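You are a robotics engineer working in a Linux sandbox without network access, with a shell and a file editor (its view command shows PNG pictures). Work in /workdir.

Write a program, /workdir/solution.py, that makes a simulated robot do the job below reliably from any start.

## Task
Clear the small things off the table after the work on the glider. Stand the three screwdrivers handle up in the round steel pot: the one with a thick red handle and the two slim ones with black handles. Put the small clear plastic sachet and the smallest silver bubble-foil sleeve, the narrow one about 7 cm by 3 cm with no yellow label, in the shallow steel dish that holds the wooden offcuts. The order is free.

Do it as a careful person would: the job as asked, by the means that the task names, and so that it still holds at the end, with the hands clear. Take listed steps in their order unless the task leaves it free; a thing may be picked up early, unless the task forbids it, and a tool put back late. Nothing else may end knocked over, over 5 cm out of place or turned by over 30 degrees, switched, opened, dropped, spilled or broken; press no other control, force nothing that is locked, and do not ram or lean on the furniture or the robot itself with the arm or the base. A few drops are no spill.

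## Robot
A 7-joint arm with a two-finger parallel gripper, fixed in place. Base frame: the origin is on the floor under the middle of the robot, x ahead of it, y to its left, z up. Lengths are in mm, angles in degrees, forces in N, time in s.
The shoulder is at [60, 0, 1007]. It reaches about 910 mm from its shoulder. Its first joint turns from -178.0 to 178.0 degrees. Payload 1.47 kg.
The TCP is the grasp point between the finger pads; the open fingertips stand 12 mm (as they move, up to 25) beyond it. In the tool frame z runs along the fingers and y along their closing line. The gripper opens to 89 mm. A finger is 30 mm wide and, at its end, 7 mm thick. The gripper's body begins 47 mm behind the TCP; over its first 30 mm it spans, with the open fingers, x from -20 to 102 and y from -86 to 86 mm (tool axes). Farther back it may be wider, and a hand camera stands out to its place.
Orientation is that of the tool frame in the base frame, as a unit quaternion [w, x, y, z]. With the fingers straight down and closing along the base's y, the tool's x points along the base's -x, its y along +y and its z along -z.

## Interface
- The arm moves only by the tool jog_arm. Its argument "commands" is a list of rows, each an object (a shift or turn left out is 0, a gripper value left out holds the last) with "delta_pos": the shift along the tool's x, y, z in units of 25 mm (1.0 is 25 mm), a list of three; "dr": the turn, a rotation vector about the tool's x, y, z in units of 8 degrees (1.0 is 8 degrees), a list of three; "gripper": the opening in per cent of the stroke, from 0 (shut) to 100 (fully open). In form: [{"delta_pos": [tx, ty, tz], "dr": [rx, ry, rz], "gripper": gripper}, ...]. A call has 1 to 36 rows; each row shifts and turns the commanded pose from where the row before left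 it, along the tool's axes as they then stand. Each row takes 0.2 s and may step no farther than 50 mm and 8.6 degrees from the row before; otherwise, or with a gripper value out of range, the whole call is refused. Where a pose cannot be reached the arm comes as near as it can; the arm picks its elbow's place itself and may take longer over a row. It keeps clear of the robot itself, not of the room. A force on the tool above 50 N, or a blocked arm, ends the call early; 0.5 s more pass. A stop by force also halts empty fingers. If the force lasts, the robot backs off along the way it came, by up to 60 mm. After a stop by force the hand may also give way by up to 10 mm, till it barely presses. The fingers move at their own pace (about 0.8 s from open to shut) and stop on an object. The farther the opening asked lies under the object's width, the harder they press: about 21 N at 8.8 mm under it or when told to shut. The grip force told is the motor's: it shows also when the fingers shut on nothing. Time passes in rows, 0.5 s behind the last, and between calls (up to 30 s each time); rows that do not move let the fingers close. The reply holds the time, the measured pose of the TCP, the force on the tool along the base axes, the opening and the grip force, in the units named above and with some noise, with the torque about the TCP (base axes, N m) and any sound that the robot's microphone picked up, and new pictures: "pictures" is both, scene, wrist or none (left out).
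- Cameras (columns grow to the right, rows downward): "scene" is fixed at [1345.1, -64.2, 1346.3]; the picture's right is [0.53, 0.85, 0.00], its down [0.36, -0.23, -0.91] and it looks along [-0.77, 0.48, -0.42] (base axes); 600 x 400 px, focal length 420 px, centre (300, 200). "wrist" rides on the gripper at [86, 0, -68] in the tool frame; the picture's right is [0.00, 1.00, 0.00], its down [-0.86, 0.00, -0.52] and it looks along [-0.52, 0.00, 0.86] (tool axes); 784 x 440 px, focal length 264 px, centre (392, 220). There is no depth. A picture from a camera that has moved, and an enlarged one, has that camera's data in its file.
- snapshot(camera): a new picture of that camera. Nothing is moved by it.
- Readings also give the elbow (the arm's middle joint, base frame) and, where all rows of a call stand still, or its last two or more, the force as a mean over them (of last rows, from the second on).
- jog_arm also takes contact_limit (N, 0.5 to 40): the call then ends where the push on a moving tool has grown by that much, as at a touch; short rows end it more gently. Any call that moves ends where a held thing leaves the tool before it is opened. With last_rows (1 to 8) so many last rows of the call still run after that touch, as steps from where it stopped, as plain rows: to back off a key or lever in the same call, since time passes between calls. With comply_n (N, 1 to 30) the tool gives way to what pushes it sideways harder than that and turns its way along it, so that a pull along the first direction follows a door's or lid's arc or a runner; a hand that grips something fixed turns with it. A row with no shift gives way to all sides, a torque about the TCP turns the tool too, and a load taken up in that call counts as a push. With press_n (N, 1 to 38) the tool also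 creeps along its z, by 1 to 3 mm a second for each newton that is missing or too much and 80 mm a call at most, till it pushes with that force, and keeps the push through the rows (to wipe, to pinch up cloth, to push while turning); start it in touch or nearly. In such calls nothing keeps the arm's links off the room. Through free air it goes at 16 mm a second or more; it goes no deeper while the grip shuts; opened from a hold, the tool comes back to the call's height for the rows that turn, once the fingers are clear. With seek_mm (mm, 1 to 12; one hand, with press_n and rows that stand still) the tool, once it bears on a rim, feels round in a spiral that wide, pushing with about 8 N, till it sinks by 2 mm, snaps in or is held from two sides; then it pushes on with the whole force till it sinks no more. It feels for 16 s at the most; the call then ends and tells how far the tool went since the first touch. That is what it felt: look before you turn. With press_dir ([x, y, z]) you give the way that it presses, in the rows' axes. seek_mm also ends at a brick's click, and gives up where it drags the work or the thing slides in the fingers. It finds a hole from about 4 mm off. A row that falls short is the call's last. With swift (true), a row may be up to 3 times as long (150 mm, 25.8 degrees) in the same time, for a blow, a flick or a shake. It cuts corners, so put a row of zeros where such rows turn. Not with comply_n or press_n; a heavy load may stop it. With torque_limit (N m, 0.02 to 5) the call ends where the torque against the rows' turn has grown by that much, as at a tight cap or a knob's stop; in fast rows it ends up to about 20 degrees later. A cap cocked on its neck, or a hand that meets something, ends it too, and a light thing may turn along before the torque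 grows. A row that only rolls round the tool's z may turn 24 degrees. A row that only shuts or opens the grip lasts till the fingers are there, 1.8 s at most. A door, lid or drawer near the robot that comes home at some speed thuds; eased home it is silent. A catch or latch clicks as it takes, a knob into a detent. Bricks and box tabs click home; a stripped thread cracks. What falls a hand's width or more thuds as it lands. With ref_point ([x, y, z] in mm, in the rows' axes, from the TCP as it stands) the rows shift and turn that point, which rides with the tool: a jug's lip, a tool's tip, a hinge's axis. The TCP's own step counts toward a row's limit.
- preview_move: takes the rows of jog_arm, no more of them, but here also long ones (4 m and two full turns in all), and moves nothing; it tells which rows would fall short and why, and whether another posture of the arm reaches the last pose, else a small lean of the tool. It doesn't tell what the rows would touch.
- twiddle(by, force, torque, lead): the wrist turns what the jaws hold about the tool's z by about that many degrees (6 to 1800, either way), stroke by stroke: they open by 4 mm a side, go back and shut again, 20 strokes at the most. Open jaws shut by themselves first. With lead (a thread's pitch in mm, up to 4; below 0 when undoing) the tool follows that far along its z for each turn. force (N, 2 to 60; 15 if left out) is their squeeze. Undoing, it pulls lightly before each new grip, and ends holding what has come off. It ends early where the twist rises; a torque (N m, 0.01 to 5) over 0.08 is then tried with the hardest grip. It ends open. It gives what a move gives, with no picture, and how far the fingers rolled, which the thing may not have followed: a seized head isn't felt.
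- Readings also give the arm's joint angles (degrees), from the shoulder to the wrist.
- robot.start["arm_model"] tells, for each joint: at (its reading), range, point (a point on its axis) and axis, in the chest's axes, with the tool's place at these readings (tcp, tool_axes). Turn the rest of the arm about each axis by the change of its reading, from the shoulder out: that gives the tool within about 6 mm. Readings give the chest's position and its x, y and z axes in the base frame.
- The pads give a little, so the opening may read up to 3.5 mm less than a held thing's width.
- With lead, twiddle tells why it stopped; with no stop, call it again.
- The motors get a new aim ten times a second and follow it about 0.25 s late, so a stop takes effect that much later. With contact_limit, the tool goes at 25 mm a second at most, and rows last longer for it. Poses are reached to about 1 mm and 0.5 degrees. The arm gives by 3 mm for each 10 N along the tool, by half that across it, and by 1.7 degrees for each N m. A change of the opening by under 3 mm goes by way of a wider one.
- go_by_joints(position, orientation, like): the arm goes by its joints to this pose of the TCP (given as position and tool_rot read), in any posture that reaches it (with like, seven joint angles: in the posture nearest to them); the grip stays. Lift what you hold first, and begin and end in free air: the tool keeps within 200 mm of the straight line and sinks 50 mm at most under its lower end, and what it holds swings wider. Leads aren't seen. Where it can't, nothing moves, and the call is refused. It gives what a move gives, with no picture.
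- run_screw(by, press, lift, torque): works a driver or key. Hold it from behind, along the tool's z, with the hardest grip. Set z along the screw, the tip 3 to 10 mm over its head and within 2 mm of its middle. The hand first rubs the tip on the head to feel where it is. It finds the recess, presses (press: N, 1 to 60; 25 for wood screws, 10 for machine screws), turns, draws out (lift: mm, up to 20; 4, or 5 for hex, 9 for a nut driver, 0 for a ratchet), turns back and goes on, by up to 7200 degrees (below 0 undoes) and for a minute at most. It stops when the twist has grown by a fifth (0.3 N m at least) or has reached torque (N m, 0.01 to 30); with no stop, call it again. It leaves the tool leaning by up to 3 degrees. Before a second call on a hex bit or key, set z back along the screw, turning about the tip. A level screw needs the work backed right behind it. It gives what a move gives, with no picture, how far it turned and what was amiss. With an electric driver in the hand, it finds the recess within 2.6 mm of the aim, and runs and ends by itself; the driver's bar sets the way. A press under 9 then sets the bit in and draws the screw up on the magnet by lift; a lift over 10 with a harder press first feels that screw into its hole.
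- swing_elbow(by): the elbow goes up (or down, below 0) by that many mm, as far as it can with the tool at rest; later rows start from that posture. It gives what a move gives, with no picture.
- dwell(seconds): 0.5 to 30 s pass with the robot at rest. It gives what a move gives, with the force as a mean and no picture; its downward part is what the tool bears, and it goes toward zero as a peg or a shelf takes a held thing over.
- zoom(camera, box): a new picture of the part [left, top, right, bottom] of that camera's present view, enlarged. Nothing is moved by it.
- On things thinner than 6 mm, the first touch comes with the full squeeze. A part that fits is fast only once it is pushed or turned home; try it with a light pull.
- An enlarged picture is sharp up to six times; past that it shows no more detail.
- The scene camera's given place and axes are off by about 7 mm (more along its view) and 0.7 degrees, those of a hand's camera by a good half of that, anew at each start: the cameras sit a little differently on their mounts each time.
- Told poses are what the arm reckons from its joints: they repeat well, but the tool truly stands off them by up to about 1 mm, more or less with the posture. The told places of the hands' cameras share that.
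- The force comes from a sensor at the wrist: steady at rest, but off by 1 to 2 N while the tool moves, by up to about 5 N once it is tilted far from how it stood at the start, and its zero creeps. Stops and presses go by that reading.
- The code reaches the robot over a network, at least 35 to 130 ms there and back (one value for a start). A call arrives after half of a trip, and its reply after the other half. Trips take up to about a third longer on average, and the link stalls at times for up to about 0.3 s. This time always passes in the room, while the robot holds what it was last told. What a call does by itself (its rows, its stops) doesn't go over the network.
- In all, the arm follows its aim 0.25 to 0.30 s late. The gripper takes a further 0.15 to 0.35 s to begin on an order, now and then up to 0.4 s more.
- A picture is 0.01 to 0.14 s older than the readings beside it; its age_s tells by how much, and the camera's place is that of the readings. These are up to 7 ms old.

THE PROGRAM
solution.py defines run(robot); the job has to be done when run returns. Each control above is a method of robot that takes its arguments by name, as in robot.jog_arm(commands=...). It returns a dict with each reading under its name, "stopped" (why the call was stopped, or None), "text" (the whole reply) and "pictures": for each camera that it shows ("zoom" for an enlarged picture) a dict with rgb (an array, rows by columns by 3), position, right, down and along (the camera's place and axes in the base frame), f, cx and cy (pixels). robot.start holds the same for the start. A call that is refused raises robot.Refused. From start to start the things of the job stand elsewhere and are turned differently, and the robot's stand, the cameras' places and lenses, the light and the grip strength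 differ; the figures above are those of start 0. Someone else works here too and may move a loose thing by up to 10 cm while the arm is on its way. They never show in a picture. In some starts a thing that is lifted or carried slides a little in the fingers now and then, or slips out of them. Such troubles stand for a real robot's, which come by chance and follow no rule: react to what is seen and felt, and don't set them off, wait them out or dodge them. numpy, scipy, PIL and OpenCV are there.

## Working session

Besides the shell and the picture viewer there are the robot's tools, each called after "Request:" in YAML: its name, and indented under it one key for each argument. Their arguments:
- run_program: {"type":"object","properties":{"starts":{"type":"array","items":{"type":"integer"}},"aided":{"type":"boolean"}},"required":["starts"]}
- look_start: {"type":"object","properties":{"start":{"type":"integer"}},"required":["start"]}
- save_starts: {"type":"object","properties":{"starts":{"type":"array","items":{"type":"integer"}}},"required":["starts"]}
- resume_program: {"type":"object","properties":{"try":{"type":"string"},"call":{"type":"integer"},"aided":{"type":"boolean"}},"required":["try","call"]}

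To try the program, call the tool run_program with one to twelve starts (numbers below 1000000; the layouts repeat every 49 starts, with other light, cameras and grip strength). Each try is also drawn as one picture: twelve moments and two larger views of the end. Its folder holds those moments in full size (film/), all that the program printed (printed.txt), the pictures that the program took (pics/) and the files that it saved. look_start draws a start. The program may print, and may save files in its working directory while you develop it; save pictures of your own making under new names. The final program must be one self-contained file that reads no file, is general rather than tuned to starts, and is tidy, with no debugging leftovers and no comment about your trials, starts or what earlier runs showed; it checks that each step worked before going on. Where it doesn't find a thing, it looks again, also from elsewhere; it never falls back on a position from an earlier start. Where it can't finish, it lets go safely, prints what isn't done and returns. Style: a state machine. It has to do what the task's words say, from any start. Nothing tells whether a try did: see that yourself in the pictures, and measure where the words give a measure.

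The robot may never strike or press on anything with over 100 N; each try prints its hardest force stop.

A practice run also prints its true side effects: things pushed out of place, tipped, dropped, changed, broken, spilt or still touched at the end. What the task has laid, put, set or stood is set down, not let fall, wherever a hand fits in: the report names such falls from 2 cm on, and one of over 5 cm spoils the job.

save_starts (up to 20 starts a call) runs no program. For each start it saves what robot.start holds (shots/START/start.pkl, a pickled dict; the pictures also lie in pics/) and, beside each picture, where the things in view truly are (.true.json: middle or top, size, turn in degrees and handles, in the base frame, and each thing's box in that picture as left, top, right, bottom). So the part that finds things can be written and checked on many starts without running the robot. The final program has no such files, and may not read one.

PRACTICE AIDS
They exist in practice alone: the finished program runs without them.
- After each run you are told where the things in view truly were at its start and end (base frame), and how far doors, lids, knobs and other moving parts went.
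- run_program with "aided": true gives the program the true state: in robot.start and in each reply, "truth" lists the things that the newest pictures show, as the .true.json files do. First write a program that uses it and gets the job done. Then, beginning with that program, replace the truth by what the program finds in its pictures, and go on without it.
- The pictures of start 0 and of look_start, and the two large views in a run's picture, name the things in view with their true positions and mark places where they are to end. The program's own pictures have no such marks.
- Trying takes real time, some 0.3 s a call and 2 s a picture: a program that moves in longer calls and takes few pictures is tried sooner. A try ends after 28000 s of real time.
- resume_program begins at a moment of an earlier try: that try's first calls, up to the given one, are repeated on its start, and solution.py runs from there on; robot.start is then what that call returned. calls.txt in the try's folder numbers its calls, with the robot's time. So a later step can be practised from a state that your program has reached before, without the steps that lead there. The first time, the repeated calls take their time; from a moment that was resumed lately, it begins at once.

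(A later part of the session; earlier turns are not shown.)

```bash
cd /workdir; cat src/7_job.py
```

```text
# ------------------------------------------------------------------- the job

# Places to look over the table from: radius, azimuth, twist and tilt.
SURVEYS = (
    ((400, -55, -30, 30), (330, -40, -110, 0), (450, -20, 10, 35), (330, 10, 0, 25),
     (450, 35, -10, 35), (330, 50, 110, 0), (400, 65, 30, 30), (320, 85, -10, 15)),
    ((450, -70, 0, 35), (470, -40, 0, 40), (300, -30, 0, 10), (470, -8, 0, 40), (300, 15, 0, 10),
     (470, 22, 0, 40), (470, 52, 0, 40), (300, 60, 0, 10), (450, 85, 0, 35)))
SURVEY_Z = SHOULDER[2] + 110.0
# Where tips go down, from the pot's middle: one slot for each screwdriver, and spare ones.
POT_SLOTS = ((5.0, 5.0), (5.0, -5.0), (5.0, 0.0))
SPARE_SLOTS = ((3.0, 12.0), (3.0, -12.0))
PACKET_SQUEEZE = 6.0
MOST_TRIES = 20
MOST_MISSES = 8
MOST_RECOVERIES = 3


class State(Enum):
    SURVEY = auto()
    CHOOSE = auto()
    LOCATE = auto()
    APPROACH = auto()
    GRASP = auto()
    TURN = auto()
    STAND = auto()
    LAY = auto()
    VERIFY = auto()
    RECOVER = auto()
    FINISH = auto()
    END = auto()


class Job:
    """The state machine. Each state is a method that returns the next state."""

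    def __init__(self, robot):
        self.arm = Arm(robot)
        self.mount = np.zeros(6)
        self.table = self.space = None
        self.leads = {}            # thing: where the last survey may have seen it
        self.places = {}           # thing: where it is taken to lie
        self.contents = {}         # vessel: the latest look into it
        self.former_contents = {}  # vessel: the look that a new thing is measured against
        self.done = {}             # thing: the area that it covers in its vessel
        self.lifted = set()
        self.tries, self.misses = Counter(), Counter()
        self.surveys = self.recoveries = 0
        self.thing = self.hold = self.grasp_pose = self.after_grasp = self.pot_yaw = None

    def run(self):
        state = State.SURVEY
        while state is not State.END:
            try:
                state = getattr(self, state.name.lower())()
            except (Setback, self.arm.robot.Refused) as setback:
                print(f"{state.name.lower()}: {setback}")
                state = State.END if state is State.FINISH else State.RECOVER
        for thing in ORDER:
            place = f"in the {vessel_for(thing).name}"
            print(f"Done: the {thing.name} is {place}." if thing in self.done else
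                  f"Not done: the {thing.name} was not seen {place}.")

    # ---- states

    def survey(self):
        """Looks over the whole table; the first time, also calibrates the camera."""
        stations = SURVEYS[self.surveys % len(SURVEYS)]
        self.surveys += 1
        self.rest()
        views = []
        for radius, azimuth, twist, tilt in stations[::1 if self.arm.position[1] < 0 else -1]:
            goal = self.arm.windings(polar_pose(radius, azimuth, SURVEY_Z, twist, tilt))[0]
            if self.arm.reaches([goal]):
                self.arm.follow([goal], 40.0, TRAVEL_OPENING)
                views.append(self.view())
        if len(views) < 3:
            raise Setback("too few places to look from")
        if self.table is None:
            self.mount, self.table = calibrate(views) or (self.mount, None)
        if self.table is None:
            raise Setback("the table was not made out")
        things = [thing for thing in (*ORDER, POT, DISH) if thing not in self.done]
        found = [find(view, self.table, things) for view in views]
        self.leads = {thing: vote(thing, [seen for part in found for seen in part[thing]])
                      for thing in things}
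        self.places = {thing: leads[0] for thing, leads in self.leads.items() if leads}
        self.space = Space(views, self.table)
        return State.CHOOSE

    def choose(self):
        """Takes the next thing; one that keeps being missed is looked for anew, then put last."""
        self.recoveries = 0
        if self.space is None:
            return State.SURVEY if self.surveys < 3 else State.FINISH
        waiting = [thing for thing in ORDER if thing not in self.done
                   and self.tries[thing] < MOST_TRIES and self.misses[thing] < MOST_MISSES]
        if not waiting:
            return State.FINISH
        self.thing = min(waiting, key=lambda thing: self.misses[thing] // 4)
        self.tries[self.thing] += 1
        self.misses[self.thing] += 1
        return State.SURVEY if self.misses[self.thing] % 4 == 3 else State.LOCATE

    def locate(self):
        """Looks closely at the thing and its vessel. A thing that fell may lie in the vessel."""
        if self.arm.is_twisted():
            self.rest()
        vessel = vessel_for(self.thing)
        is_known = vessel in self.places and vessel in self.contents
        if not is_known and not self.seek(vessel):
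            return State.SURVEY
        if self.seek(self.thing):
            return State.APPROACH
        return State.VERIFY if self.thing in self.lifted else State.SURVEY

    def approach(self):
        """Chooses a grasp, hovers over it and makes sure that the thing still lies there."""
        thing, sighting = self.thing, self.places[self.thing]
        if isinstance(thing, Driver):
            ways = [(end_grasps, State.STAND), (middle_grasps, State.TURN)]
        elif sighting.overturned and thing in self.lifted and self.tries[thing] < MOST_TRIES / 2:
            ways = [(end_grasps, State.TURN), (middle_grasps, State.TURN)]
        else:
            ways = [(middle_grasps, State.LAY)]
        self.arrange(without=[thing])
        for grasps, after_grasp in ways:
            choices = grasp_choices(self.space, thing, grasps(self.table, thing, sighting))
            choice = self.travel(choices)
            if choice:
                break
        else:
            raise Setback(f"no way to grasp the {thing.name}")
        self.grasp_pose, self.after_grasp = choice[1], after_grasp
        view, middle = self.view(), middle_of(thing, sighting)
        for seen in find(view, self.table, [thing], middle, 110.0, 0.5)[thing]:
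            if apart(thing, seen, sighting) < 6.0:
                self.grasp_pose[:2] += middle_of(thing, seen) - middle
                sighting.xy = sighting.xy + middle_of(thing, seen) - middle
        self.check_place(view, thing)
        return State.GRASP

    def grasp(self):
        """Feels for the table, shuts the fingers just above it and lifts the thing."""
        arm, thing, pose = self.arm, self.thing, self.grasp_pose
        arm.grip(approach_opening(thing))
        arm.move(shifted(pose, UP * 22.0))
        if not arm.touch_down(pose, 4.0, 8.0):
            raise Setback("the table was not felt")
        if arm.position[2] > pose[2] + 5.0:
            raise Setback("the fingers came down on something")
        arm.shift(UP * (0.6 + fingertip_z(thing.width) - fingertip_z(arm.opening)))
        self.check_place(self.view(), thing)
        hold = Hold(thing, self.places[thing], self.table, arm)
        arm.grip(0.0 if isinstance(thing, Driver) else hold.opening - PACKET_SQUEEZE)
        if arm.grip_force < 6.0:
            arm.grip(arm.opening - PACKET_SQUEEZE)
        if abs(arm.opening - hold.opening) > 0.45 * hold.opening or arm.grip_force < 2.0:
            raise Setback(f"the {thing.name} is not between the fingers")
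        self.hold, hold.opening = hold, arm.opening
        self.lifted.add(thing)
        self.misses[thing] = 0
        del self.places[thing]
        arm.shift(UP * 30.0, 8.0)
        self.check_hold()
        return self.after_grasp

    def turn(self):
        """Lays a screwdriver so that its end can be grasped, or a packet right side up."""
        self.set_down()
        return State.CHOOSE

    def stand(self):
        """Lowers the screwdriver tip first on to the pot's floor and lets it lean on the rim."""
        arm, hold, standing = self.arm, self.hold, self.standing_lengths()
        floor = np.r_[self.places[POT].xy, self.table.z + POT.floor]
        height = max(standing, default=POT.height) + 21.0
        self.arrange(without=[POT])
        choices = [poses for poses in pot_choices(arm, hold, floor, height, self.pot_yaw)
                   if self.space.clearance(poses, 40.0, hold).min() > 10.0]
        yaw = self.carry(choices, "the pot")[0][3]
        for slot in (POT_SLOTS[len(standing)], *SPARE_SLOTS):
            if self.lower_tip(floor + np.r_[turned(slot, yaw), 0.0], height, yaw):
                break
        else:
            raise Setback("the tip does not come to rest on the pot's floor")
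        if not passes_rim(self.view(), self.table, self.thing, floor[:2], yaw):
            raise Setback("the handle does not pass through the pot's mouth")
        self.pot_yaw = yaw
        self.let_go(hold.opening + 14.0, -60.0 * arm.axes[:, 2])
        return State.VERIFY

    def lay(self):
        """Lowers the packet over free floor of the dish until it touches, and lets go."""
        arm = self.arm
        choices = dish_choices(arm, self.hold, self.contents[DISH], self.areas_in(DISH))
        pose = self.carry(choices, "the dish")[1]
        self.check_place(self.view(), DISH)
        arm.touch_down(pose, 18.0, 5.0)
        self.check_hold()
        self.check_place(self.view(), DISH)
        arm.shift(UP * 0.5)
        self.let_go(arm.opening + 4.0, UP * 40.0)
        return State.VERIFY

    def verify(self):
        """Looks into the vessel: the thing is done once it shows there."""
        vessel = vessel_for(self.thing)
        if self.seek(vessel):
            area = self.contents[vessel].gain(self.former_contents[vessel], self.areas_in(vessel))
            if area is not None:
                self.done[self.thing] = area
                self.former_contents[vessel] = self.contents[vessel]
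                return State.CHOOSE
        print(f"The {self.thing.name} does not show in the {vessel.name}; looking for it.")
        return State.SURVEY

    def recover(self):
        """After a setback: gets clear, and sets down what is still held."""
        arm = self.arm
        self.recoveries += 1
        if self.recoveries > MOST_RECOVERIES:
            return State.FINISH
        if self.holds():
            arm.shift(UP * (100.0 if isinstance(self.thing, Driver) else 30.0))
            self.set_down()
            return State.CHOOSE
        if self.hold:
            self.places[self.thing] = self.hold.sighting(arm.pose)
        self.let_go(max(arm.opening, approach_opening(self.thing or ORDER[0])), UP * 40.0)
        return State.CHOOSE

    def finish(self):
        """Lowers what is still held until it touches, lets go and takes the hand away."""
        arm = self.arm
        if self.holds():
            arm.feel(shifted(arm.pose, UP * (self.hold.taken_at[2] - arm.position[2])), 2.0)
            self.let_go(approach_opening(self.thing), UP * 50.0)
        self.hold = None
        self.rest()
        return State.END

    # ---- handling

    def holds(self):
        return (self.hold is not None and self.arm.opening > 0.55 * self.hold.opening
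                and self.arm.grip_force > 1.5)

    def check_hold(self):
        if not self.holds():
            raise Setback(f"the {self.thing.name} slipped out")

    def let_go(self, opening, retreat):
        self.hold = None
        self.arm.grip(opening)
        self.arm.shift(retreat, 7.0)

    def carry(self, choices, goal):
        """Takes the held thing to the first choice within reach, and returns that choice."""
        self.arrange()
        choice = self.travel(choices)
        if not choice:
            raise Setback(f"no way to {goal} with the {self.thing.name}")
        self.check_hold()
        return choice

    def set_down(self):
        """Lays the held thing on a free part of the table and lets go."""
        self.arrange()
        pose = self.carry(table_choices(self.space, self.arm, self.hold), "a free place")[1]
        self.arm.touch_down(pose, 4.0, 5.0)
        self.check_hold()
        self.places[self.thing] = self.hold.sighting(self.arm.pose)
        self.let_go(approach_opening(self.thing), UP * 45.0)

    def lower_tip(self, spot, height, yaw):
        """Lowers the screwdriver from a height; returns whether it rests on the pot's floor."""
        arm, hold = self.arm, self.hold
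        arm.move(upright_pose(hold, spot + UP * height, yaw), 15.0)
        if arm.feel(upright_pose(hold, spot + UP * (POT.height - 20.0), yaw), 5.0):
            self.check_hold()
            self.check_place(self.view(), POT)
            return False
        self.check_place(self.view(), POT)
        lean = 10.0 if self.thing.width < 12.0 else 4.0
        touched = any(arm.feel(upright_pose(hold, spot + UP * rise, yaw, tilt), step)
                      for rise, tilt, step in ((12, 0.0, 4.0), (9, lean, 3.0), (-15, lean, 1.0)))
        self.check_hold()
        return touched and (arm.position + arm.axes @ hold.tip - spot)[2] < 18.0

    # ---- moving

    def standing_lengths(self):
        return [thing.length for thing in self.done if isinstance(thing, Driver)]

    def arrange(self, without=()):
        """Takes all that lies on the table, but for the given things, as obstacles."""
        self.space.arrange(self.places, without, max(self.standing_lengths(), default=0.0))

    def is_clear(self, route):
        opening = self.hold.opening if self.hold else TRAVEL_OPENING
        poses = subdivide([self.arm.pose, self.arm.pose, *route], 12.0, 5.0)
        gaps = self.space.clearance(poses, opening, self.hold, with_table=True)
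        return gaps.min() >= min(20.0, gaps[0] - 1.0, gaps[-1] - 1.0)

    def travel(self, choices):
        """Goes to the first choice that has a clear route and is within reach; returns it."""
        for upright, choice in itertools.product((False, True), choices[:24]):
            for goal in self.arm.windings(choice[0]):
                onward = [pose + goal - choice[0] for pose in choice[1:]]
                route = next(filter(self.is_clear, routes(self.arm.pose, goal, upright)), None)
                if route is not None and self.arm.reaches(route + onward):
                    self.arm.follow(route, opening=None if self.hold else TRAVEL_OPENING)
                    return choice
        return None

    def rest(self):
        """Raises the empty hand into free air and straightens the arm there."""
        arm = self.arm
        radius, azimuth = polar(arm.position)
        twist = wrap(arm.pose[3] - azimuth)
        if self.space and arm.position[2] < SURVEY_Z - 40.0:
            self.arrange()
            if not self.travel([[polar_pose(400.0, azimuth, SURVEY_Z, twist * share, tilt)]
                                for share in (1.0, 0.5) for tilt in (0.0, arm.pose[4])]):
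                arm.shift(UP * (SURVEY_Z - 40.0 - arm.position[2]), 25.0)
        if arm.is_twisted() or self.space is None:
            arm.untwist(polar_pose(min(radius, 400.0), azimuth, SURVEY_Z + 30.0, 0.0, 0.0))

    def go_over(self, xy, twist):
        """Brings the camera over a place."""
        radius, azimuth = polar(xy)
        tilt = 25.0 if radius > 300.0 else 10.0
        radius = np.clip(radius - 80.0, 280.0, 560.0)
        self.arrange()
        if not self.travel([[polar_pose(radius - back, azimuth, self.table.z + height, twist, tilt)]
                            for height, back in ((215.0, 0.0), (250.0, 50.0))]):
            raise Setback("no way to a place to look from")

    # ---- looking

    def view(self):
        return View(self.arm.picture(), self.arm, self.mount, 2.0 if self.table else 8.0)

    def close_view(self, wide, xy, height, half):
        """An enlarged view of a square round a place, from where a wide view was just taken."""
        corners = np.r_[xy, self.table.z + height] + lattice([-half, half], [-half, half], [0])
        pixels, size = wide.project(corners), np.array(wide.rgb.shape[1::-1])
        low = np.clip(pixels.min(axis=0), 0, size - 80)
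        high = np.clip(pixels.max(axis=0), low + 80, size)
        return View(self.arm.picture([int(n) for n in (*low, *high)]), self.arm, self.mount)

    def inspect(self, thing, xy, twist):
        """Looks closely for a thing at or near a place; notes where it is, if it is there."""
        for _ in range(2):
            self.go_over(xy, twist)
            wide = self.view()
            self.space.carve(wide)
            found = find(wide, self.table, [thing], xy, 260.0, 0.7)[thing]
            if not found:
                return False
            aimed, xy = xy, middle_of(thing, found[0])
            if np.linalg.norm(xy - aimed) < 40.0:
                break
        half = 0.7 * thing.length if isinstance(thing, Driver) else 0.5 * thing.length + 25.0
        close = self.close_view(wide, xy, thing.height if thing is POT else 0.0, half)
        found = find(close, self.table, [thing], xy, half + 20.0, 0.5)[thing]
        if not found or found[0].score < 0.45 or not found[0].sure:
            return False
        sighting = self.places[thing] = found[0]
        if isinstance(thing, Vessel):
            if thing in self.former_contents:
                yaw = self.former_contents[thing].sighting.yaw
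                sighting.yaw = yaw + wrap(2 * (sighting.yaw - yaw)) / 2
            self.contents[thing] = Contents(close, self.table, thing, sighting)
            self.former_contents.setdefault(thing, self.contents[thing])
        return True

    def seek(self, thing):
        """Inspects the thing's last known place from two sides, then other likely places."""
        last = [self.places[thing]] if thing in self.places else []
        looks = [(lead, twist) for lead in last for twist in (0.0, 70.0)]
        looks += [(lead, 0.0) for lead in self.leads[thing][:3]
                  if all(apart(thing, lead, known) > 100.0 for known in last)]
        if any(self.inspect(thing, middle_of(thing, lead), twist) for lead, twist in looks):
            return True
        self.places.pop(thing, None)
        print(f"The {thing.name} was not found; looking again.")
        return False

    def check_place(self, view, thing):
        if not still_there(view, self.table, thing, self.places[thing]):
            self.contents.pop(thing, None)
            raise Setback(f"the {thing.name} no longer shows in its place")

    def areas_in(self, vessel):
        return [area for thing, area in self.done.items() if vessel_for(thing) is vessel]


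def run(robot):
    Job(robot).run()
```

```bash
cd /workdir; ls runs | tail -30; ls runs/018* | head -40; cat build.sh; cat dev/ev2.py; cat dev/m.py; cat dev/pk.py
```

```text
011_start26
011_start27
011_start28
012_start13
013_start13
014_start13
015_start30
015_start33
015_start35
015_start49
015_start51
015_start52
015_start55
015_start58
015_start60
015_start61
015_start67
015_start75
016_start35
017_start35
018_start50
018_start51
018_start53
018_start54
018_start56
018_start57
018_start59
018_start60
018_start62
018_start63
runs/018_start50:
calls.txt
film
film.png
log.pkl
pics
printed.txt
solution.py
trace.txt

runs/018_start51:
calls.txt
film
film.png
log.pkl
pics
printed.txt
solution.py
trace.txt

runs/018_start53:
calls.txt
film
film.png
log.pkl
pics
printed.txt
solution.py
trace.txt

runs/018_start54:
calls.txt
film
film.png
log.pkl
pics
printed.txt
solution.py
trace.txt

#!/bin/bash
# ./build.sh [dev]  : concatenates src/ into solution.py; "dev" appends the logging spy
cd /workdir; cat src/[0-9]_*.py > solution.py
[ "$1" = dev ] && cat dev/spy.py >> solution.py
python3 -m py_compile solution.py
import sys,glob,re
for d in sorted(glob.glob('/workdir/runs/'+sys.argv[1]),key=lambda d:(d.split('_start')[0],int(d.split('start')[-1]))):
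    print('==',d.split('/')[-1]); last=None
    for l in open(d+'/trace.txt'):
        w=l.split(); m=re.search(r'HELD \[(.*?)\] tilt (\S+)/(\S+)',l); head=' '.join(w[:3])
        if m:
            v=[float(x) for x in m.group(1).split()]+[(float(m.group(2))-float(m.group(3))+30)%60-30]
            if max(abs(a-b) for a,b in zip(v,last or [0]*4))>3.5: print('  ',head,m.group(0),re.findall(r' o \S+ g \S+',l)); last=v
        elif 'grasp' in l: last=None
        if 'MOVED' in l and ('stand>' not in l and 'verify' not in l and 'lay>' not in l or 'brush' in l or 'parts dish' in l): print('  ',head,l[l.index('MOVED'):].strip())
        if ('sound' in l or 'heard' in l or 'stopped' in l) and '>>>' not in l and 'left the tool' not in l: print('  ',head,l[l.rfind(']',0,150):].strip()[:150])
        if '>>>' in l and '>>> Done' not in l and 'stopped' not in l: print(l.rstrip()[:150])
from lib import *
# m.py run regex cols width
import re
ims=[]
for d in sorted(glob.glob('/workdir/runs/'+sys.argv[1])):
    D=load(d)
    for l in D['log']:
        if re.search(sys.argv[2],f"{l['n']} {l['where']} {l['thing']}"):
            ims.append(lab(cv2.imread(l['file']),f"{d.split('start')[-1]} #{l['n']} {l['where'][-25:]}",26,0.9))
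print(len(ims)); montage(ims,int(sys.argv[3]),w=int(sys.argv[4]))
from lib import *
# pk.py cols width run:n,n ...
ims=[]
for a in sys.argv[3:]:
    r,ns=a.split(':'); D=load('/workdir/runs/'+r.replace('s','_start'))
    for n in ns.split(','):
        l=min(D['log'],key=lambda l:abs(l['n']-int(n)-.1)); ims.append(lab(cv2.imread(l['file']),f"{r} #{l['n']} {l['where'][-25:]}",26,0.8))
montage(ims,int(sys.argv[1]),w=int(sys.argv[2]))
```

```bash
cd /workdir/dev; python ev2.py '018*' | cut -c1-220 | head -120
```

```text
== 018_start50
   175 t281 lay>let_go>grip MOVED padded propeller sleeve [-4 3 0] tilt 0 MOVED parts dish [-5 4 0] tilt 0
== 018_start51
   222 t363 lay>let_go>grip MOVED parts dish [-1 3 0] tilt 0
== 018_start53
   130 t209 stand>carry>travel HELD [-3 0 6] tilt 95/90 [' o 17.9 g 27.7']
== 018_start54
   65 t109 approach>travel MOVED precision screwdriver [7 -57 0] tilt 0
   >>> approach: the steel-capped black screwdriver no longer shows in its place
   86 t138 grasp>shift>move HELD [4 0 -0] tilt 1/0 [' o 8.4 g 27.0']
   111 t180 stand>carry>travel HELD [32 14 106] tilt 0/49 [' o 0.0 g 20.1']
   131 t210 grasp>shift>move HELD [-21 -2 22] tilt 45/0 [' o 0.0 g 21.9']
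   >>> grasp: the steel-capped black screwdriver slipped out
   150 t239 grasp>shift>move HELD [-20 -0 23] tilt 45/0 [' o 0.0 g 22.1']
   169 t267 grasp>shift>move HELD [0 0 0] tilt 46/0 [' o 8.4 g 26.8']
   171 t274 stand>carry>travel HELD [0 -0 1] tilt 91/90 [' o 8.4 g 26.9']
== 018_start56
   167 t279 lay>carry>travel HELD [-8 2 1] tilt 2/0 [' o 24.4 g 10.1']
   173 t287 lay>let_go>grip MOVED padded propeller sleeve [3 -1 -6] tilt 0 MOVED parts dish [4 -1 0] tilt 0
== 018_start57
   190 t292 grasp>shift>move HELD [-4 -2 0] tilt 0/0 [' o 24.3 g 10.4']
   198 t310 lay>let_go>grip MOVED padded propeller sleeve [3 2 -6] tilt 0 MOVED parts dish [4 3 0] tilt 0
== 018_start59
   89 t137 grasp>move MOVED precision screwdriver [-84 22 0] tilt 0
   >>> grasp: the steel-capped black screwdriver no longer shows in its place
   178 t270 grasp>grip MOVED padded propeller sleeve [3 0 1] tilt 2
   181 t279 lay>carry>travel HELD [2 4 -1] tilt 2/0 [' o 24.8 g 12.9']
== 018_start60
   46 t74 stand>carry>travel HELD [134 16 86] tilt 180/90 [' o 0.0 g 21.2']
   >>> turn: no way to a free place with the all-black screwdriver
   69 t115 recover>set_down>carry>travel HELD [1 0 0] tilt 174/0 [' o 9.0 g 26.0']
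   82 t132 grasp>move MOVED hex driver [6 -81 0] tilt 180
   >>> grasp: the all-black screwdriver no longer shows in its place
   115 t179 stand>lower_tip>feel HELD [-0 -0 1] tilt 100/80 [' o 9.0 g 26.0']
   200 t308 stand>carry>travel HELD [-166 0 200] tilt 0/0 [' o 0.0 g 21.3']
   220 t341 stand>carry>travel HELD [-3 -0 6] tilt 96/90 [' o 17.9 g 25.8']
   255 t395 grasp>shift>move HELD [-4 -3 -1] tilt 1/0 [' o 24.6 g 7.3']
   283 t436 grasp>shift>move HELD [4 1 1] tilt 0/0 [' o 28.9 g 13.9']
   291 t451 lay>let_go>grip MOVED padded propeller sleeve [-3 2 0] tilt 0 MOVED parts dish [-3 2 0] tilt 0
== 018_start62
   171 t282 lay>let_go>grip MOVED padded propeller sleeve [3 -1 -6] tilt 0 MOVED parts dish [5 -1 0] tilt 0
== 018_start63
   112 t182 stand>carry>travel HELD [-2 0 5] tilt 95/90 [' o 18.0 g 26.9']
   114 t188 stand>lower_tip>feel HELD [3 0 6] tilt 94/90 [' o 18.0 g 27.5']
   147 t231 grasp>shift>move HELD [-4 -3 -1] tilt 0/0 [' o 24.3 g 10.1']
   155 t248 lay>let_go>grip MOVED padded propeller sleeve [3 2 -6] tilt 0 MOVED parts dish [4 2 0] tilt 0
```

```bash
cd /workdir; sed -n 44,90p runs/018_start60/trace.txt | cut -c1-230; cat dev/spy.py
```

```text
58   PIC approach>view 
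59 t94 grasp>grip [581.3 281.1 881.0 161.0 -0.2] o 28.1 g 0.2 F [0.2 0.0 -0.1] q [-2 33 38 93 -23 61 -118]   
60 t95 grasp>move [582.1 281.1 848.3 161.0 0.1] o 28.1 g 0.0 F [0.3 0.1 0.0] q [-1 36 37 94 -25 58 -118]   
61 t97 grasp>touch_down>feel [581.9 281.1 829.9 161.5 0.1] o 28.1 g 0.0 F [0.0 0.4 -0.1] q [-2 38 37 95 -27 56 -117]   
62 t99 grasp>touch_down>feel [582.5 281.4 825.0 161.5 0.1] o 28.1 g 0.1 F [0.3 0.2 0.3] q [-2 39 37 95 -27 56 -116] TOUCH  
63 t100 grasp>shift>move [582.3 281.5 825.6 161.5 0.1] o 28.1 g 0.0 F [0.2 0.4 0.0] q [-2 39 37 95 -27 56 -116]   
64   PIC grasp>view 
65 t102 grasp>grip [582.3 281.5 825.5 161.0 0.1] o 9.0 g 26.3 F [0.1 0.3 0.1] q [-2 39 37 95 -27 56 -116]   
66 t104 grasp>shift>move [582.1 281.1 855.9 161.0 0.1] o 9.0 g 26.1 F [0.0 -0.3 0.0] q [-2 36 38 94 -25 59 -117]    HELD [1 0 1] tilt 180/0
   >>> turn: no way to a free place with the all-black screwdriver
67 t109 recover>shift>move [581.4 281.0 955.5 161.0 0.1] o 9.0 g 25.5 F [0.0 -0.1 -0.2] q [-3 30 41 86 -20 72 -120]    HELD [1 1 1] tilt 180/0
69 t115 recover>set_down>carry>travel [514.5 309.8 850.1 54.6 0.3] o 9.0 g 26.0 F [0.2 -0.1 -0.1] q [12 25 25 107 -14 51 -11]    HELD [1 0 0] tilt 174/0
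70 t117 recover>set_down>touch_down>feel [514.7 310.6 830.1 54.0 0.4] o 9.0 g 26.3 F [0.1 -0.2 -0.1] q [12 27 24 108 -14 48 -10]    HELD [1 0 0] tilt 173/0
71 t119 recover>set_down>touch_down>feel [514.2 309.7 825.8 54.1 0.4] o 9.0 g 25.6 F [0.4 -0.2 -0.1] q [12 27 24 108 -14 48 -10] TOUCH   HELD [0 -0 -0] tilt 173/0
72 t121 recover>set_down>let_go>grip [514.2 309.7 825.8 54.6 0.4] o 28.5 g 0.0 F [0.1 0.0 0.1] q [12 27 24 108 -14 48 -11]   
73 t123 recover>set_down>let_go>shift>move [514.2 310.3 870.6 54.6 0.2] o 28.5 g 0.1 F [0.1 0.2 0.0] q [12 23 26 106 -12 53 -12]   
75 t126 locate>seek>inspect>go_over>travel [440.1 254.4 1015.3 33.5 24.6] o 60.5 g 0.0 F [0.1 -0.6 0.2] q [7 -23 25 138 16 39 -12]   
76   PIC locate>seek>inspect>view 
77   PIC locate>seek>inspect>close_view 
79 t129 approach>travel [469.6 247.8 884.9 54.2 40.1] o 60.5 g 0.1 F [-0.2 -1.0 0.4] q [35 -2 -2 144 87 13 -103]   
80   PIC approach>view 
81 t131 grasp>grip [469.6 247.8 884.9 54.2 40.1] o 28.5 g 0.0 F [-0.2 -0.8 0.4] q [35 -2 -2 144 87 13 -103]   
82 t132 grasp>move [481.7 264.7 851.3 54.2 40.2] o 28.5 g 0.1 F [-0.1 -0.9 0.3] q [36 6 -2 138 100 13 -116]    MOVED hex driver [6 -81 0] tilt 180
83 t134 grasp>touch_down>feel [480.9 264.6 833.7 54.2 40.1] o 28.5 g 0.2 F [0.0 -0.9 0.6] q [36 9 -2 136 107 14 -123]   
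84 t136 grasp>touch_down>feel [481.9 264.6 829.1 54.8 39.8] o 28.5 g 0.0 F [0.0 -0.4 0.5] q [35 10 -2 136 106 14 -122] TOUCH  
85 t137 grasp>shift>move [481.9 264.6 829.1 54.8 39.8] o 28.5 g 0.0 F [-0.2 -0.4 0.5] q [35 10 -2 136 106 14 -122]   
86   PIC grasp>view 
   >>> grasp: the all-black screwdriver no longer shows in its place
87 t138 recover>let_go>grip [482.0 264.6 829.1 54.8 39.8] o 28.5 g 0.0 F [-0.2 -0.5 0.4] q [35 10 -2 136 106 14 -122]   
88 t141 recover>let_go>shift>move [481.8 264.8 869.9 54.8 40.2] o 28.5 g 0.2 F [-0.2 -0.7 0.0] q [35 3 -1 139 92 13 -108]   
90 t144 locate>rest>travel [398.6 214.4 1117.5 54.8 -0.4] o 60.5 g 0.0 F [0.0 0.2 0.1] q [22 -14 9 107 2 88 -24]   
92 t147 locate>seek>inspect>go_over>travel [441.2 255.6 1015.6 33.6 25.0] o 60.5 g 0.0 F [0.0 -0.8 0.2] q [20 -21 13 138 8 37 -6]   
93   PIC locate>seek>inspect>view 
95 t150 locate>seek>inspect>go_over>travel [441.3 183.1 1015.3 26.1 25.2] o 60.5 g 0.1 F [-0.1 -0.7 0.4] q [16 -28 9 145 8 39 -6]   
96   PIC locate>seek>inspect>view 
97   PIC locate>seek>inspect>close_view 
99 t152 approach>travel [475.3 166.1 884.1 53.6 39.7] o 60.5 g 0.0 F [0.0 -0.8 0.3] q [72 -13 -52 150 68 12 -99]   
100   PIC approach>view 
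101 t154 grasp>grip [475.3 166.2 884.1 53.7 39.8] o 28.5 g 0.1 F [0.0 -0.7 0.4] q [72 -13 -52 150 68 12 -99]   
102 t156 grasp>move [487.9 182.6 852.4 53.8 40.2] o 28.5 g 0.0 F [-0.2 -0.6 0.2] q [80 2 -59 144 92 22 -117]   
103 t157 grasp>touch_down>feel [487.9 182.7 833.2 54.1 40.1] o 28.5 g 0.0 F [0.0 -0.8 0.2] q [82 9 -62 144 99 27 -122]   
104 t160 grasp>touch_down>feel [487.8 182.6 829.0 54.1 40.1] o 28.5 g 0.1 F [-0.2 -1.0 0.7] q [82 10 -62 143 100 28 -123] TOUCH  
105 t161 grasp>shift>move [487.9 182.7 829.0 54.2 39.6] o 28.5 g 0.0 F [-0.3 -0.9 0.4] q [81 10 -62 143 99 29 -122]   
106   PIC grasp>view 
107 t163 grasp>grip [487.9 182.7 829.4 54.2 39.6] o 9.0 g 25.5 F [-0.2 -0.8 0.3] q [81 10 -62 143 99 29 -122]   
108 t164 grasp>shift>move [488.3 182.4 859.9 54.1 40.1] o 9.0 g 26.1 F [-0.2 -1.0 0.1] q [84 -1 -62 144 88 20 -115]    HELD [-1 0 1] tilt 179/0
110 t170 stand>carry>travel [572.4 273.8 1013.3 130.1 -50.4] o 9.0 g 25.6 F [0.2 -0.3 0.3] q [94 37 -65 95 -19 64 -86]    HELD [-0 0 2] tilt 90/90


# ======== development logging
import pickle as _pk, sys as _sys, traceback as _tb
_TN={'hex driver':HEX_DRIVER,'precision screwdriver':FINE_DRIVER,'flat screwdriver':RED_DRIVER,'padded propeller sleeve':SLEEVE,'small spares sachet':SACHET,'brush pot':POT,'parts dish':DISH}
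def _v(a,n=0): return '['+' '.join(f'{x:.{n}f}' for x in a)+']'
class _Spy:
    def __init__(s,robot):
        s._r=robot; s.start=robot.start; s.Refused=robot.Refused; s.log=[]; s.last=robot.start; s.job=None; s.f=open('trace.txt','w'); s.n=0; s.arm=Arm(robot); s.T={}
    def true(s,r):
        j=s.job; o=''
        for t in r.get('truth') or []:
            th=_TN.get(t['name'])
            if th is None: continue
            c=np.array(t['centre'])
            if j.hold and th is j.hold.thing:
                d=s.arm.axes.T@(c-s.arm.position); m=j.hold.origin+(j.hold.axis*th.length/2 if isinstance(th,Driver) else 0)
                el=np.degrees(np.arcsin(np.clip(abs((s.arm.axes@j.hold.axis)[2]),0,1)))
                o+=f" HELD {_v(d-m)} tilt {t.get('tilt')}/{el:.0f}"
            elif t['name'] in s.T and np.linalg.norm(c-s.T[t['name']])>3: o+=f" MOVED {t['name']} {_v(c-s.T[t['name']])} tilt {t.get('tilt')}"
            s.T[t['name']]=c
        return o
    def __getattr__(s,name):
        fn=getattr(s._r,name)
        def call(**k):
            s.n+=1
            st='>'.join(f.name for f in _tb.extract_stack()[:-1] if f.name not in('run','jog','<module>','follow','picture','<listcomp>','<genexpr>') and f.filename==call.__code__.co_filename)
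            r=fn(**k); j=s.job
            if 'position' in r:
                s.last=s.arm.reading=r; snd=[l for l in r['text'].split('\n') if 'sound' in l or 'heard' in l]
                stop=(r['stopped'] or ''); stop='TOUCH' if 'as much as was asked' in stop else stop[:140]
                print(s.n,f"t{r['time']:.0f}",st,_v(s.arm.pose,1),'o',r['opening'],'g',r['grip_force'],'F',_v(r['force'],1),'q',_v(r['joint angles']),stop,snd or '',s.true(r),file=s.f)
            elif name=='preview_move':
                if 'short' in r['text']: print(s.n,'  preview',r['text'][18:130],file=s.f)
            else:
                e=dict(r,at=s.last['position'],rot=s.last['tool_rot'],opening=s.last['opening'],where=st,n=s.n,thing=j.thing.name if j.thing else None,
                  hold=None if not j.hold else {k:v for k,v in vars(j.hold).items() if k!='thing'},done=[t.name for t in j.done],places={t.name:(p.xy.copy(),p.yaw) for t,p in j.places.items()},outline=getattr(j.places.get(j.thing),'outline',None))
                e=_pk.loads(_pk.dumps(e))
                for p in e['pictures'].values(): del p['rgb']
                s.log.append(e)
                print(s.n,'  PIC',st,s.true(r),file=s.f)
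            s.f.flush()
            return r
        return call
_print=print
def run(robot):
    global print
    spy=_Spy(robot); job=spy.job=Job(spy)
    def print(*a,**k):
        if 'file' not in k: _print('   >>>',*a,file=spy.f)
        if 'file' in k: _print(*a,**k)
        elif not str(a[0]).startswith('Done'): _print(a[0].split(';')[0])
    try: job.run()
    finally:
        _pk.dump(dict(log=spy.log,mount=job.mount,table=job.table and (job.table.z,job.table.tone),clutter=job.space and job.space.obstacles.data-[0,0,job.table.z],edge=job.space and job.space.edge),open('log.pkl','wb'))
```

```bash
cd /workdir/dev; python m.py '018*' 'verify.*close.*(red|sachet)' 5 380
```

```text
20
```

View /workdir/dev/a.png

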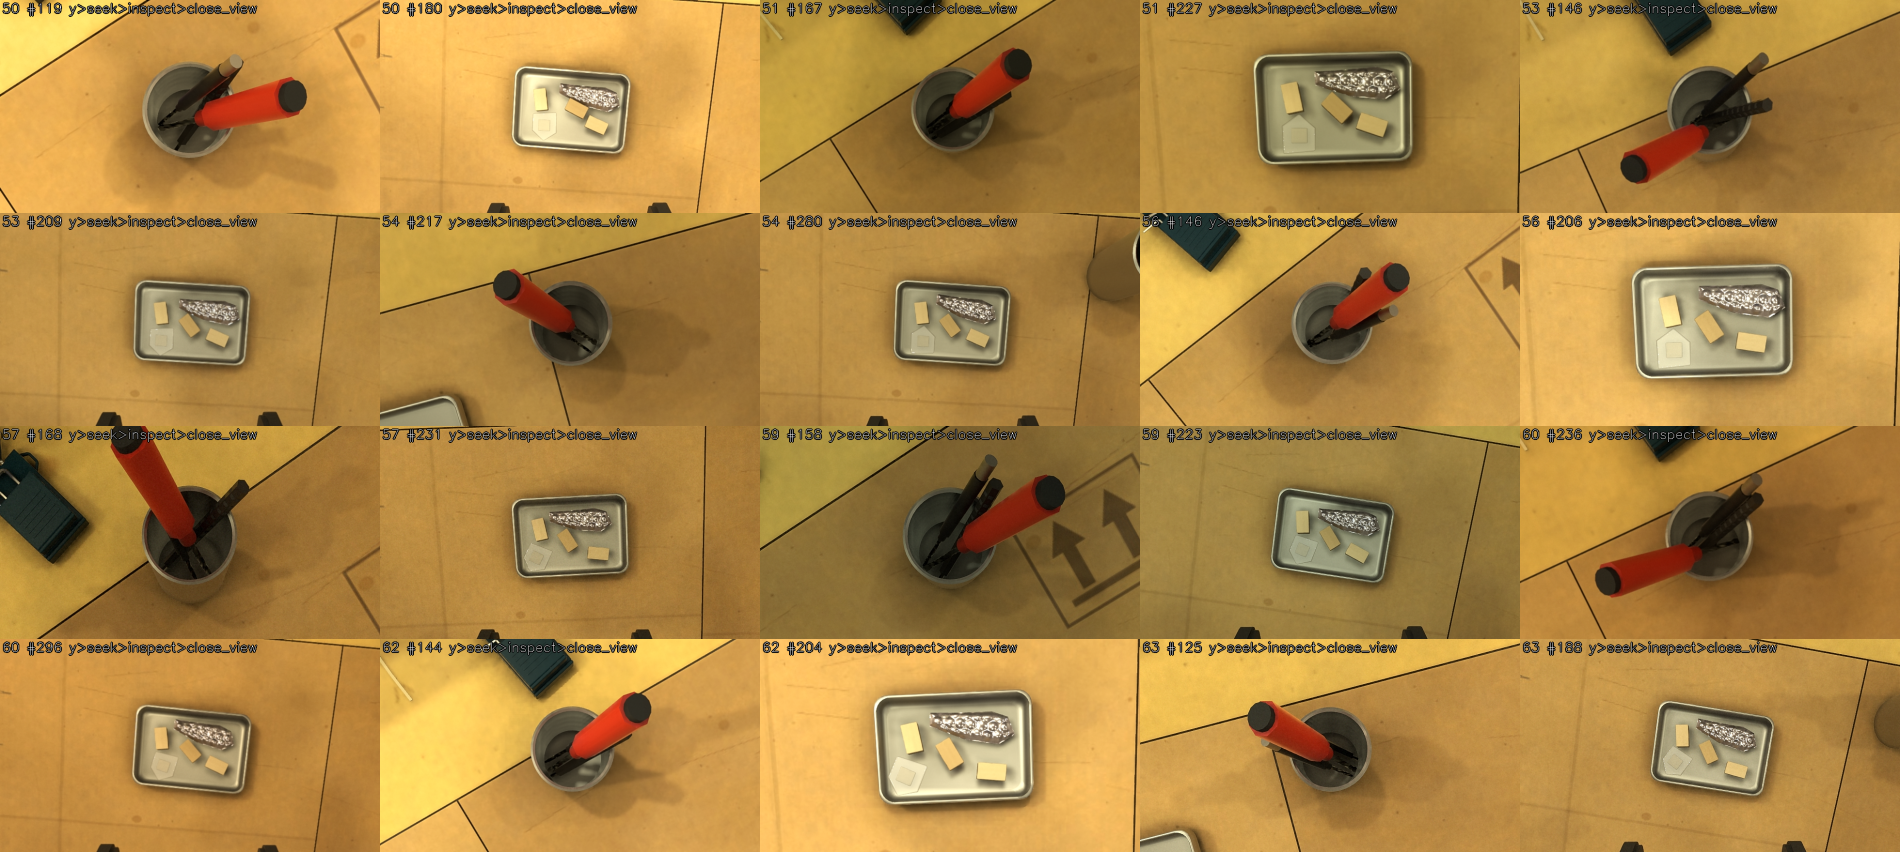

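```bash
cd /workdir; grep -n "lay>\|verify" runs/018_start50/trace.txt | tail -28 | cut -c1-250; cat dev/lib.py; cat dev/dp.py; cat dev/only_packets.py
```

```text
70:87 t149 verify>seek>inspect>go_over>travel [540.3 116.0 1014.7 14.0 25.0] o 59.7 g 0.1 F [-0.1 -0.1 -0.5] q [-22 -16 34 132 16 37 -12]   
71:88   PIC verify>seek>inspect>view 
72:89   PIC verify>seek>inspect>close_view 
96:117 t198 verify>seek>inspect>go_over>travel [540.9 116.3 1014.0 13.9 25.2] o 60.0 g 0.0 F [-0.2 0.3 -0.3] q [28 -14 -14 132 -6 36 4]   
97:118   PIC verify>seek>inspect>view 
98:119   PIC verify>seek>inspect>close_view 
116:141 t230 lay>carry>travel [395.1 337.8 857.8 127.2 0.3] o 24.3 g 12.9 F [0.0 0.0 -0.3] q [45 10 0 125 0 46 -82]    HELD [1 2 -1] tilt 1/0
117:142   PIC lay>view  HELD [1 2 -1] tilt 1/0
118:143 t232 lay>touch_down>feel [396.2 338.4 847.2 127.7 -0.1] o 24.3 g 13.6 F [0.3 0.3 0.3] q [45 11 0 125 -0 44 -82]    HELD [0 2 -1] tilt 1/0
119:144 t236 lay>touch_down>feel [396.3 338.8 835.0 127.7 -0.1] o 24.3 g 13.6 F [-0.1 -0.6 0.7] q [45 12 0 126 -0 42 -82] TOUCH   HELD [0 3 -1] tilt 1/0
120:145   PIC lay>view  HELD [0 3 -1] tilt 1/0
121:146 t237 lay>shift>move [396.4 338.9 835.0 127.7 -0.1] o 24.3 g 13.4 F [0.0 -0.5 0.6] q [45 12 0 126 -0 42 -82]    HELD [0 3 -1] tilt 1/0
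122:147 t239 lay>let_go>grip [396.3 338.8 835.0 127.7 -0.2] o 28.3 g 0.2 F [0.0 -0.4 0.1] q [45 12 0 126 -0 42 -82]    MOVED padded propeller sleeve [-1 -2 -6] tilt 0
123:148 t241 lay>let_go>shift>move [396.6 338.6 875.7 127.7 -0.1] o 28.3 g 0.1 F [0.3 -0.2 -0.4] q [44 8 1 123 -0 49 -82]   
124:150 t245 verify>seek>inspect>go_over>travel [309.5 286.8 1014.3 48.9 25.0] o 59.7 g 0.0 F [0.1 -0.4 0.0] q [34 -39 13 151 14 43 -10]   
125:151   PIC verify>seek>inspect>view 
126:152   PIC verify>seek>inspect>close_view 
140:169 t270 lay>carry>travel [326.4 357.0 859.5 45.1 0.1] o 28.9 g 12.6 F [0.2 0.4 -0.3] q [6 6 48 131 -6 45 13]    HELD [1 1 -1] tilt 1/0
141:170   PIC lay>view  HELD [1 1 -1] tilt 1/0
142:171 t272 lay>touch_down>feel [325.4 359.0 846.8 45.6 0.0] o 28.9 g 13.4 F [0.6 0.0 -0.2] q [7 8 47 132 -9 43 15]    HELD [2 1 -2] tilt 1/0
143:172 t278 lay>touch_down>feel [325.6 358.5 829.3 45.6 0.0] o 28.9 g 12.6 F [0.6 -0.1 0.6] q [8 11 46 132 -12 40 17] TOUCH   HELD [2 0 -1] tilt 0/0
144:173   PIC lay>view  HELD [2 0 -1] tilt 0/0
145:174 t279 lay>shift>move [325.6 358.6 829.3 45.6 0.0] o 28.9 g 12.6 F [0.5 0.1 0.2] q [8 11 46 132 -12 40 17]    HELD [2 0 -1] tilt 0/0
146:175 t281 lay>let_go>grip [325.6 358.6 829.3 45.2 0.0] o 32.9 g 0.0 F [0.3 0.1 -0.1] q [8 11 46 132 -12 40 18]    MOVED padded propeller sleeve [-4 3 0] tilt 0 MOVED parts dish [-5 4 0] tilt 0
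147:176 t283 lay>let_go>shift>move [325.4 358.8 869.6 45.0 0.0] o 33.2 g 0.1 F [0.3 -0.4 -0.4] q [6 5 48 130 -5 47 12]   
148:178 t286 verify>seek>inspect>go_over>travel [310.5 286.8 1013.8 49.2 25.0] o 60.0 g 0.1 F [0.1 -0.2 -0.3] q [19 -42 26 150 28 46 -22]   
149:179   PIC verify>seek>inspect>view 
150:180   PIC verify>seek>inspect>close_view 
import sys,glob,pickle,time,os
sys.path.insert(0,'/workdir/dev')
exec(''.join(open(f).read() for f in sorted(glob.glob('/workdir/src/[0-9]_*.py'))))
np.set_printoptions(suppress=True,linewidth=200,precision=1)
NAMES={'hex driver':HEX_DRIVER,'precision screwdriver':FINE_DRIVER,'flat screwdriver':RED_DRIVER,'padded propeller sleeve':SLEEVE,'small spares sachet':SACHET,'brush pot':POT,'parts dish':DISH}
class FakeArm:
    def __init__(s,l):
        s.position=np.array(l['at']); w,x,y,z=l['rot']; s.axes=Rotation.from_quat([x,y,z,w]).as_matrix(); s.opening=l.get('opening',l.get('open',88.8))
def view_of(l,mount,border=2):
    p=l['pictures']; return View(p['zoom'] if 'zoom' in p else p['wrist'],FakeArm(l),mount,border)
def err(thing,s,t):
    c=s.xy+(heading(s.yaw)*thing.length/2 if isinstance(thing,Driver) else 0)
    return np.linalg.norm(c-t['centre'][:2])
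import json
def load(d):
    """log entries with rgb attached"""
    D=pickle.load(open(d+'/log.pkl','rb')); files=sorted(f for f in glob.glob(d+'/pics/*.png') if not os.path.basename(f).startswith('000_'))
    assert len(files)>=len(D['log']) or True
    for l,f in zip(D['log'],files):
        l['file']=f
    D['table']=Table(*D['table']) if D['table'] else None
    return D
def vw(D,l):
    for p in l['pictures'].values():
        if 'rgb' not in p: p['rgb']=cv2.imread(l['file'])[:,:,::-1].copy()
    return view_of(l,D['mount'])
def montage(ims,cols,path='/workdir/dev/a.png',w=None):
    if w: ims=[cv2.resize(i,(w,int(round(i.shape[0]*w/i.shape[1]))),interpolation=cv2.INTER_AREA) for i in ims]
    H=max(i.shape[0] for i in ims); W=max(i.shape[1] for i in ims)
    ims=[np.pad(i,((0,H-i.shape[0]),(0,W-i.shape[1]),(0,0))) for i in ims]
    while len(ims)%cols: ims.append(ims[0]*0)
    cv2.imwrite(path,np.vstack([np.hstack(ims[i:i+cols]) for i in range(0,len(ims),cols)]))
def lab(im,t,y=16,s=0.5):
    im=np.ascontiguousarray(im); cv2.putText(im,t,(4,y),0,s,(0,0,0),3); cv2.putText(im,t,(4,y),0,s,(255,255,255),1); return im
from lib import *
ims=[]
for st in (13,26,15,20,23,28):
    D=load(f'../runs/011_start{st}'); L=D['log']; known=[]; prev=None
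    cs=[l for l in L if l['thing']==SLEEVE.name and 'close' in l['where']]
    for th,c in ((SLEEVE,cs[0]),(SACHET,cs[-1])):
        v=vw(D,c); s=find(v,D['table'],[DISH],c['places'][DISH.name][0],109,0.5)[DISH][0]
        P=Contents(v,D['table'],DISH,s)
        if prev: known=[P.gain(prev,[])]
        prev=P
        l=[l for l in L if l['thing']==th.name and l['where']=='lay>view'][0]; h=l['hold']
        H=Hold.__new__(Hold); vars(H).update(h,thing=th)
        r,xy,yaw=min(P.spots(H,known),key=lambda r:r[0])
        im=cv2.cvtColor(np.clip(128+P.light*150,0,255).astype('u1'),8); im=cv2.resize(im,None,fx=1.5,fy=1.5)
        px=lambda p:(((turned(p-s.xy,-s.yaw)+P.half_size)/P.MM)*1.5).astype('i4')
        for m in [P.wood(),P.to_wall>0]+known:
            cs_,_=cv2.findContours(m.astype('u1'),0,1); cv2.polylines(im,[(c_*1.5).astype('i4') for c_ in cs_],True,(0,0,255))
        cv2.polylines(im,[px(xy+turned(h['outline']*[1,-1],yaw))],True,(255,0,0))
        o=h['opening']/2
        for sg in(1,-1):
            for w in(7,14): cv2.polylines(im,[px(xy+turned(sg*np.array([(-15,o),(15,o),(15,o+w),(-15,o+w)]),yaw))],True,(0,255,0))
        ims.append(lab(im,f'{st} {r:.1f}'))
montage(ims,4)
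ORDER=(SLEEVE,SACHET)
_i=Job.__init__
def _n(s,r): _i(s,r); s.lifted.add(SLEEVE)
Job.__init__=_n
```

```bash
cd /workdir/dev; python m.py '018_start50' '(lay>|verify.*close).*(sleeve|sachet)' 3 640
```

```text
6
```

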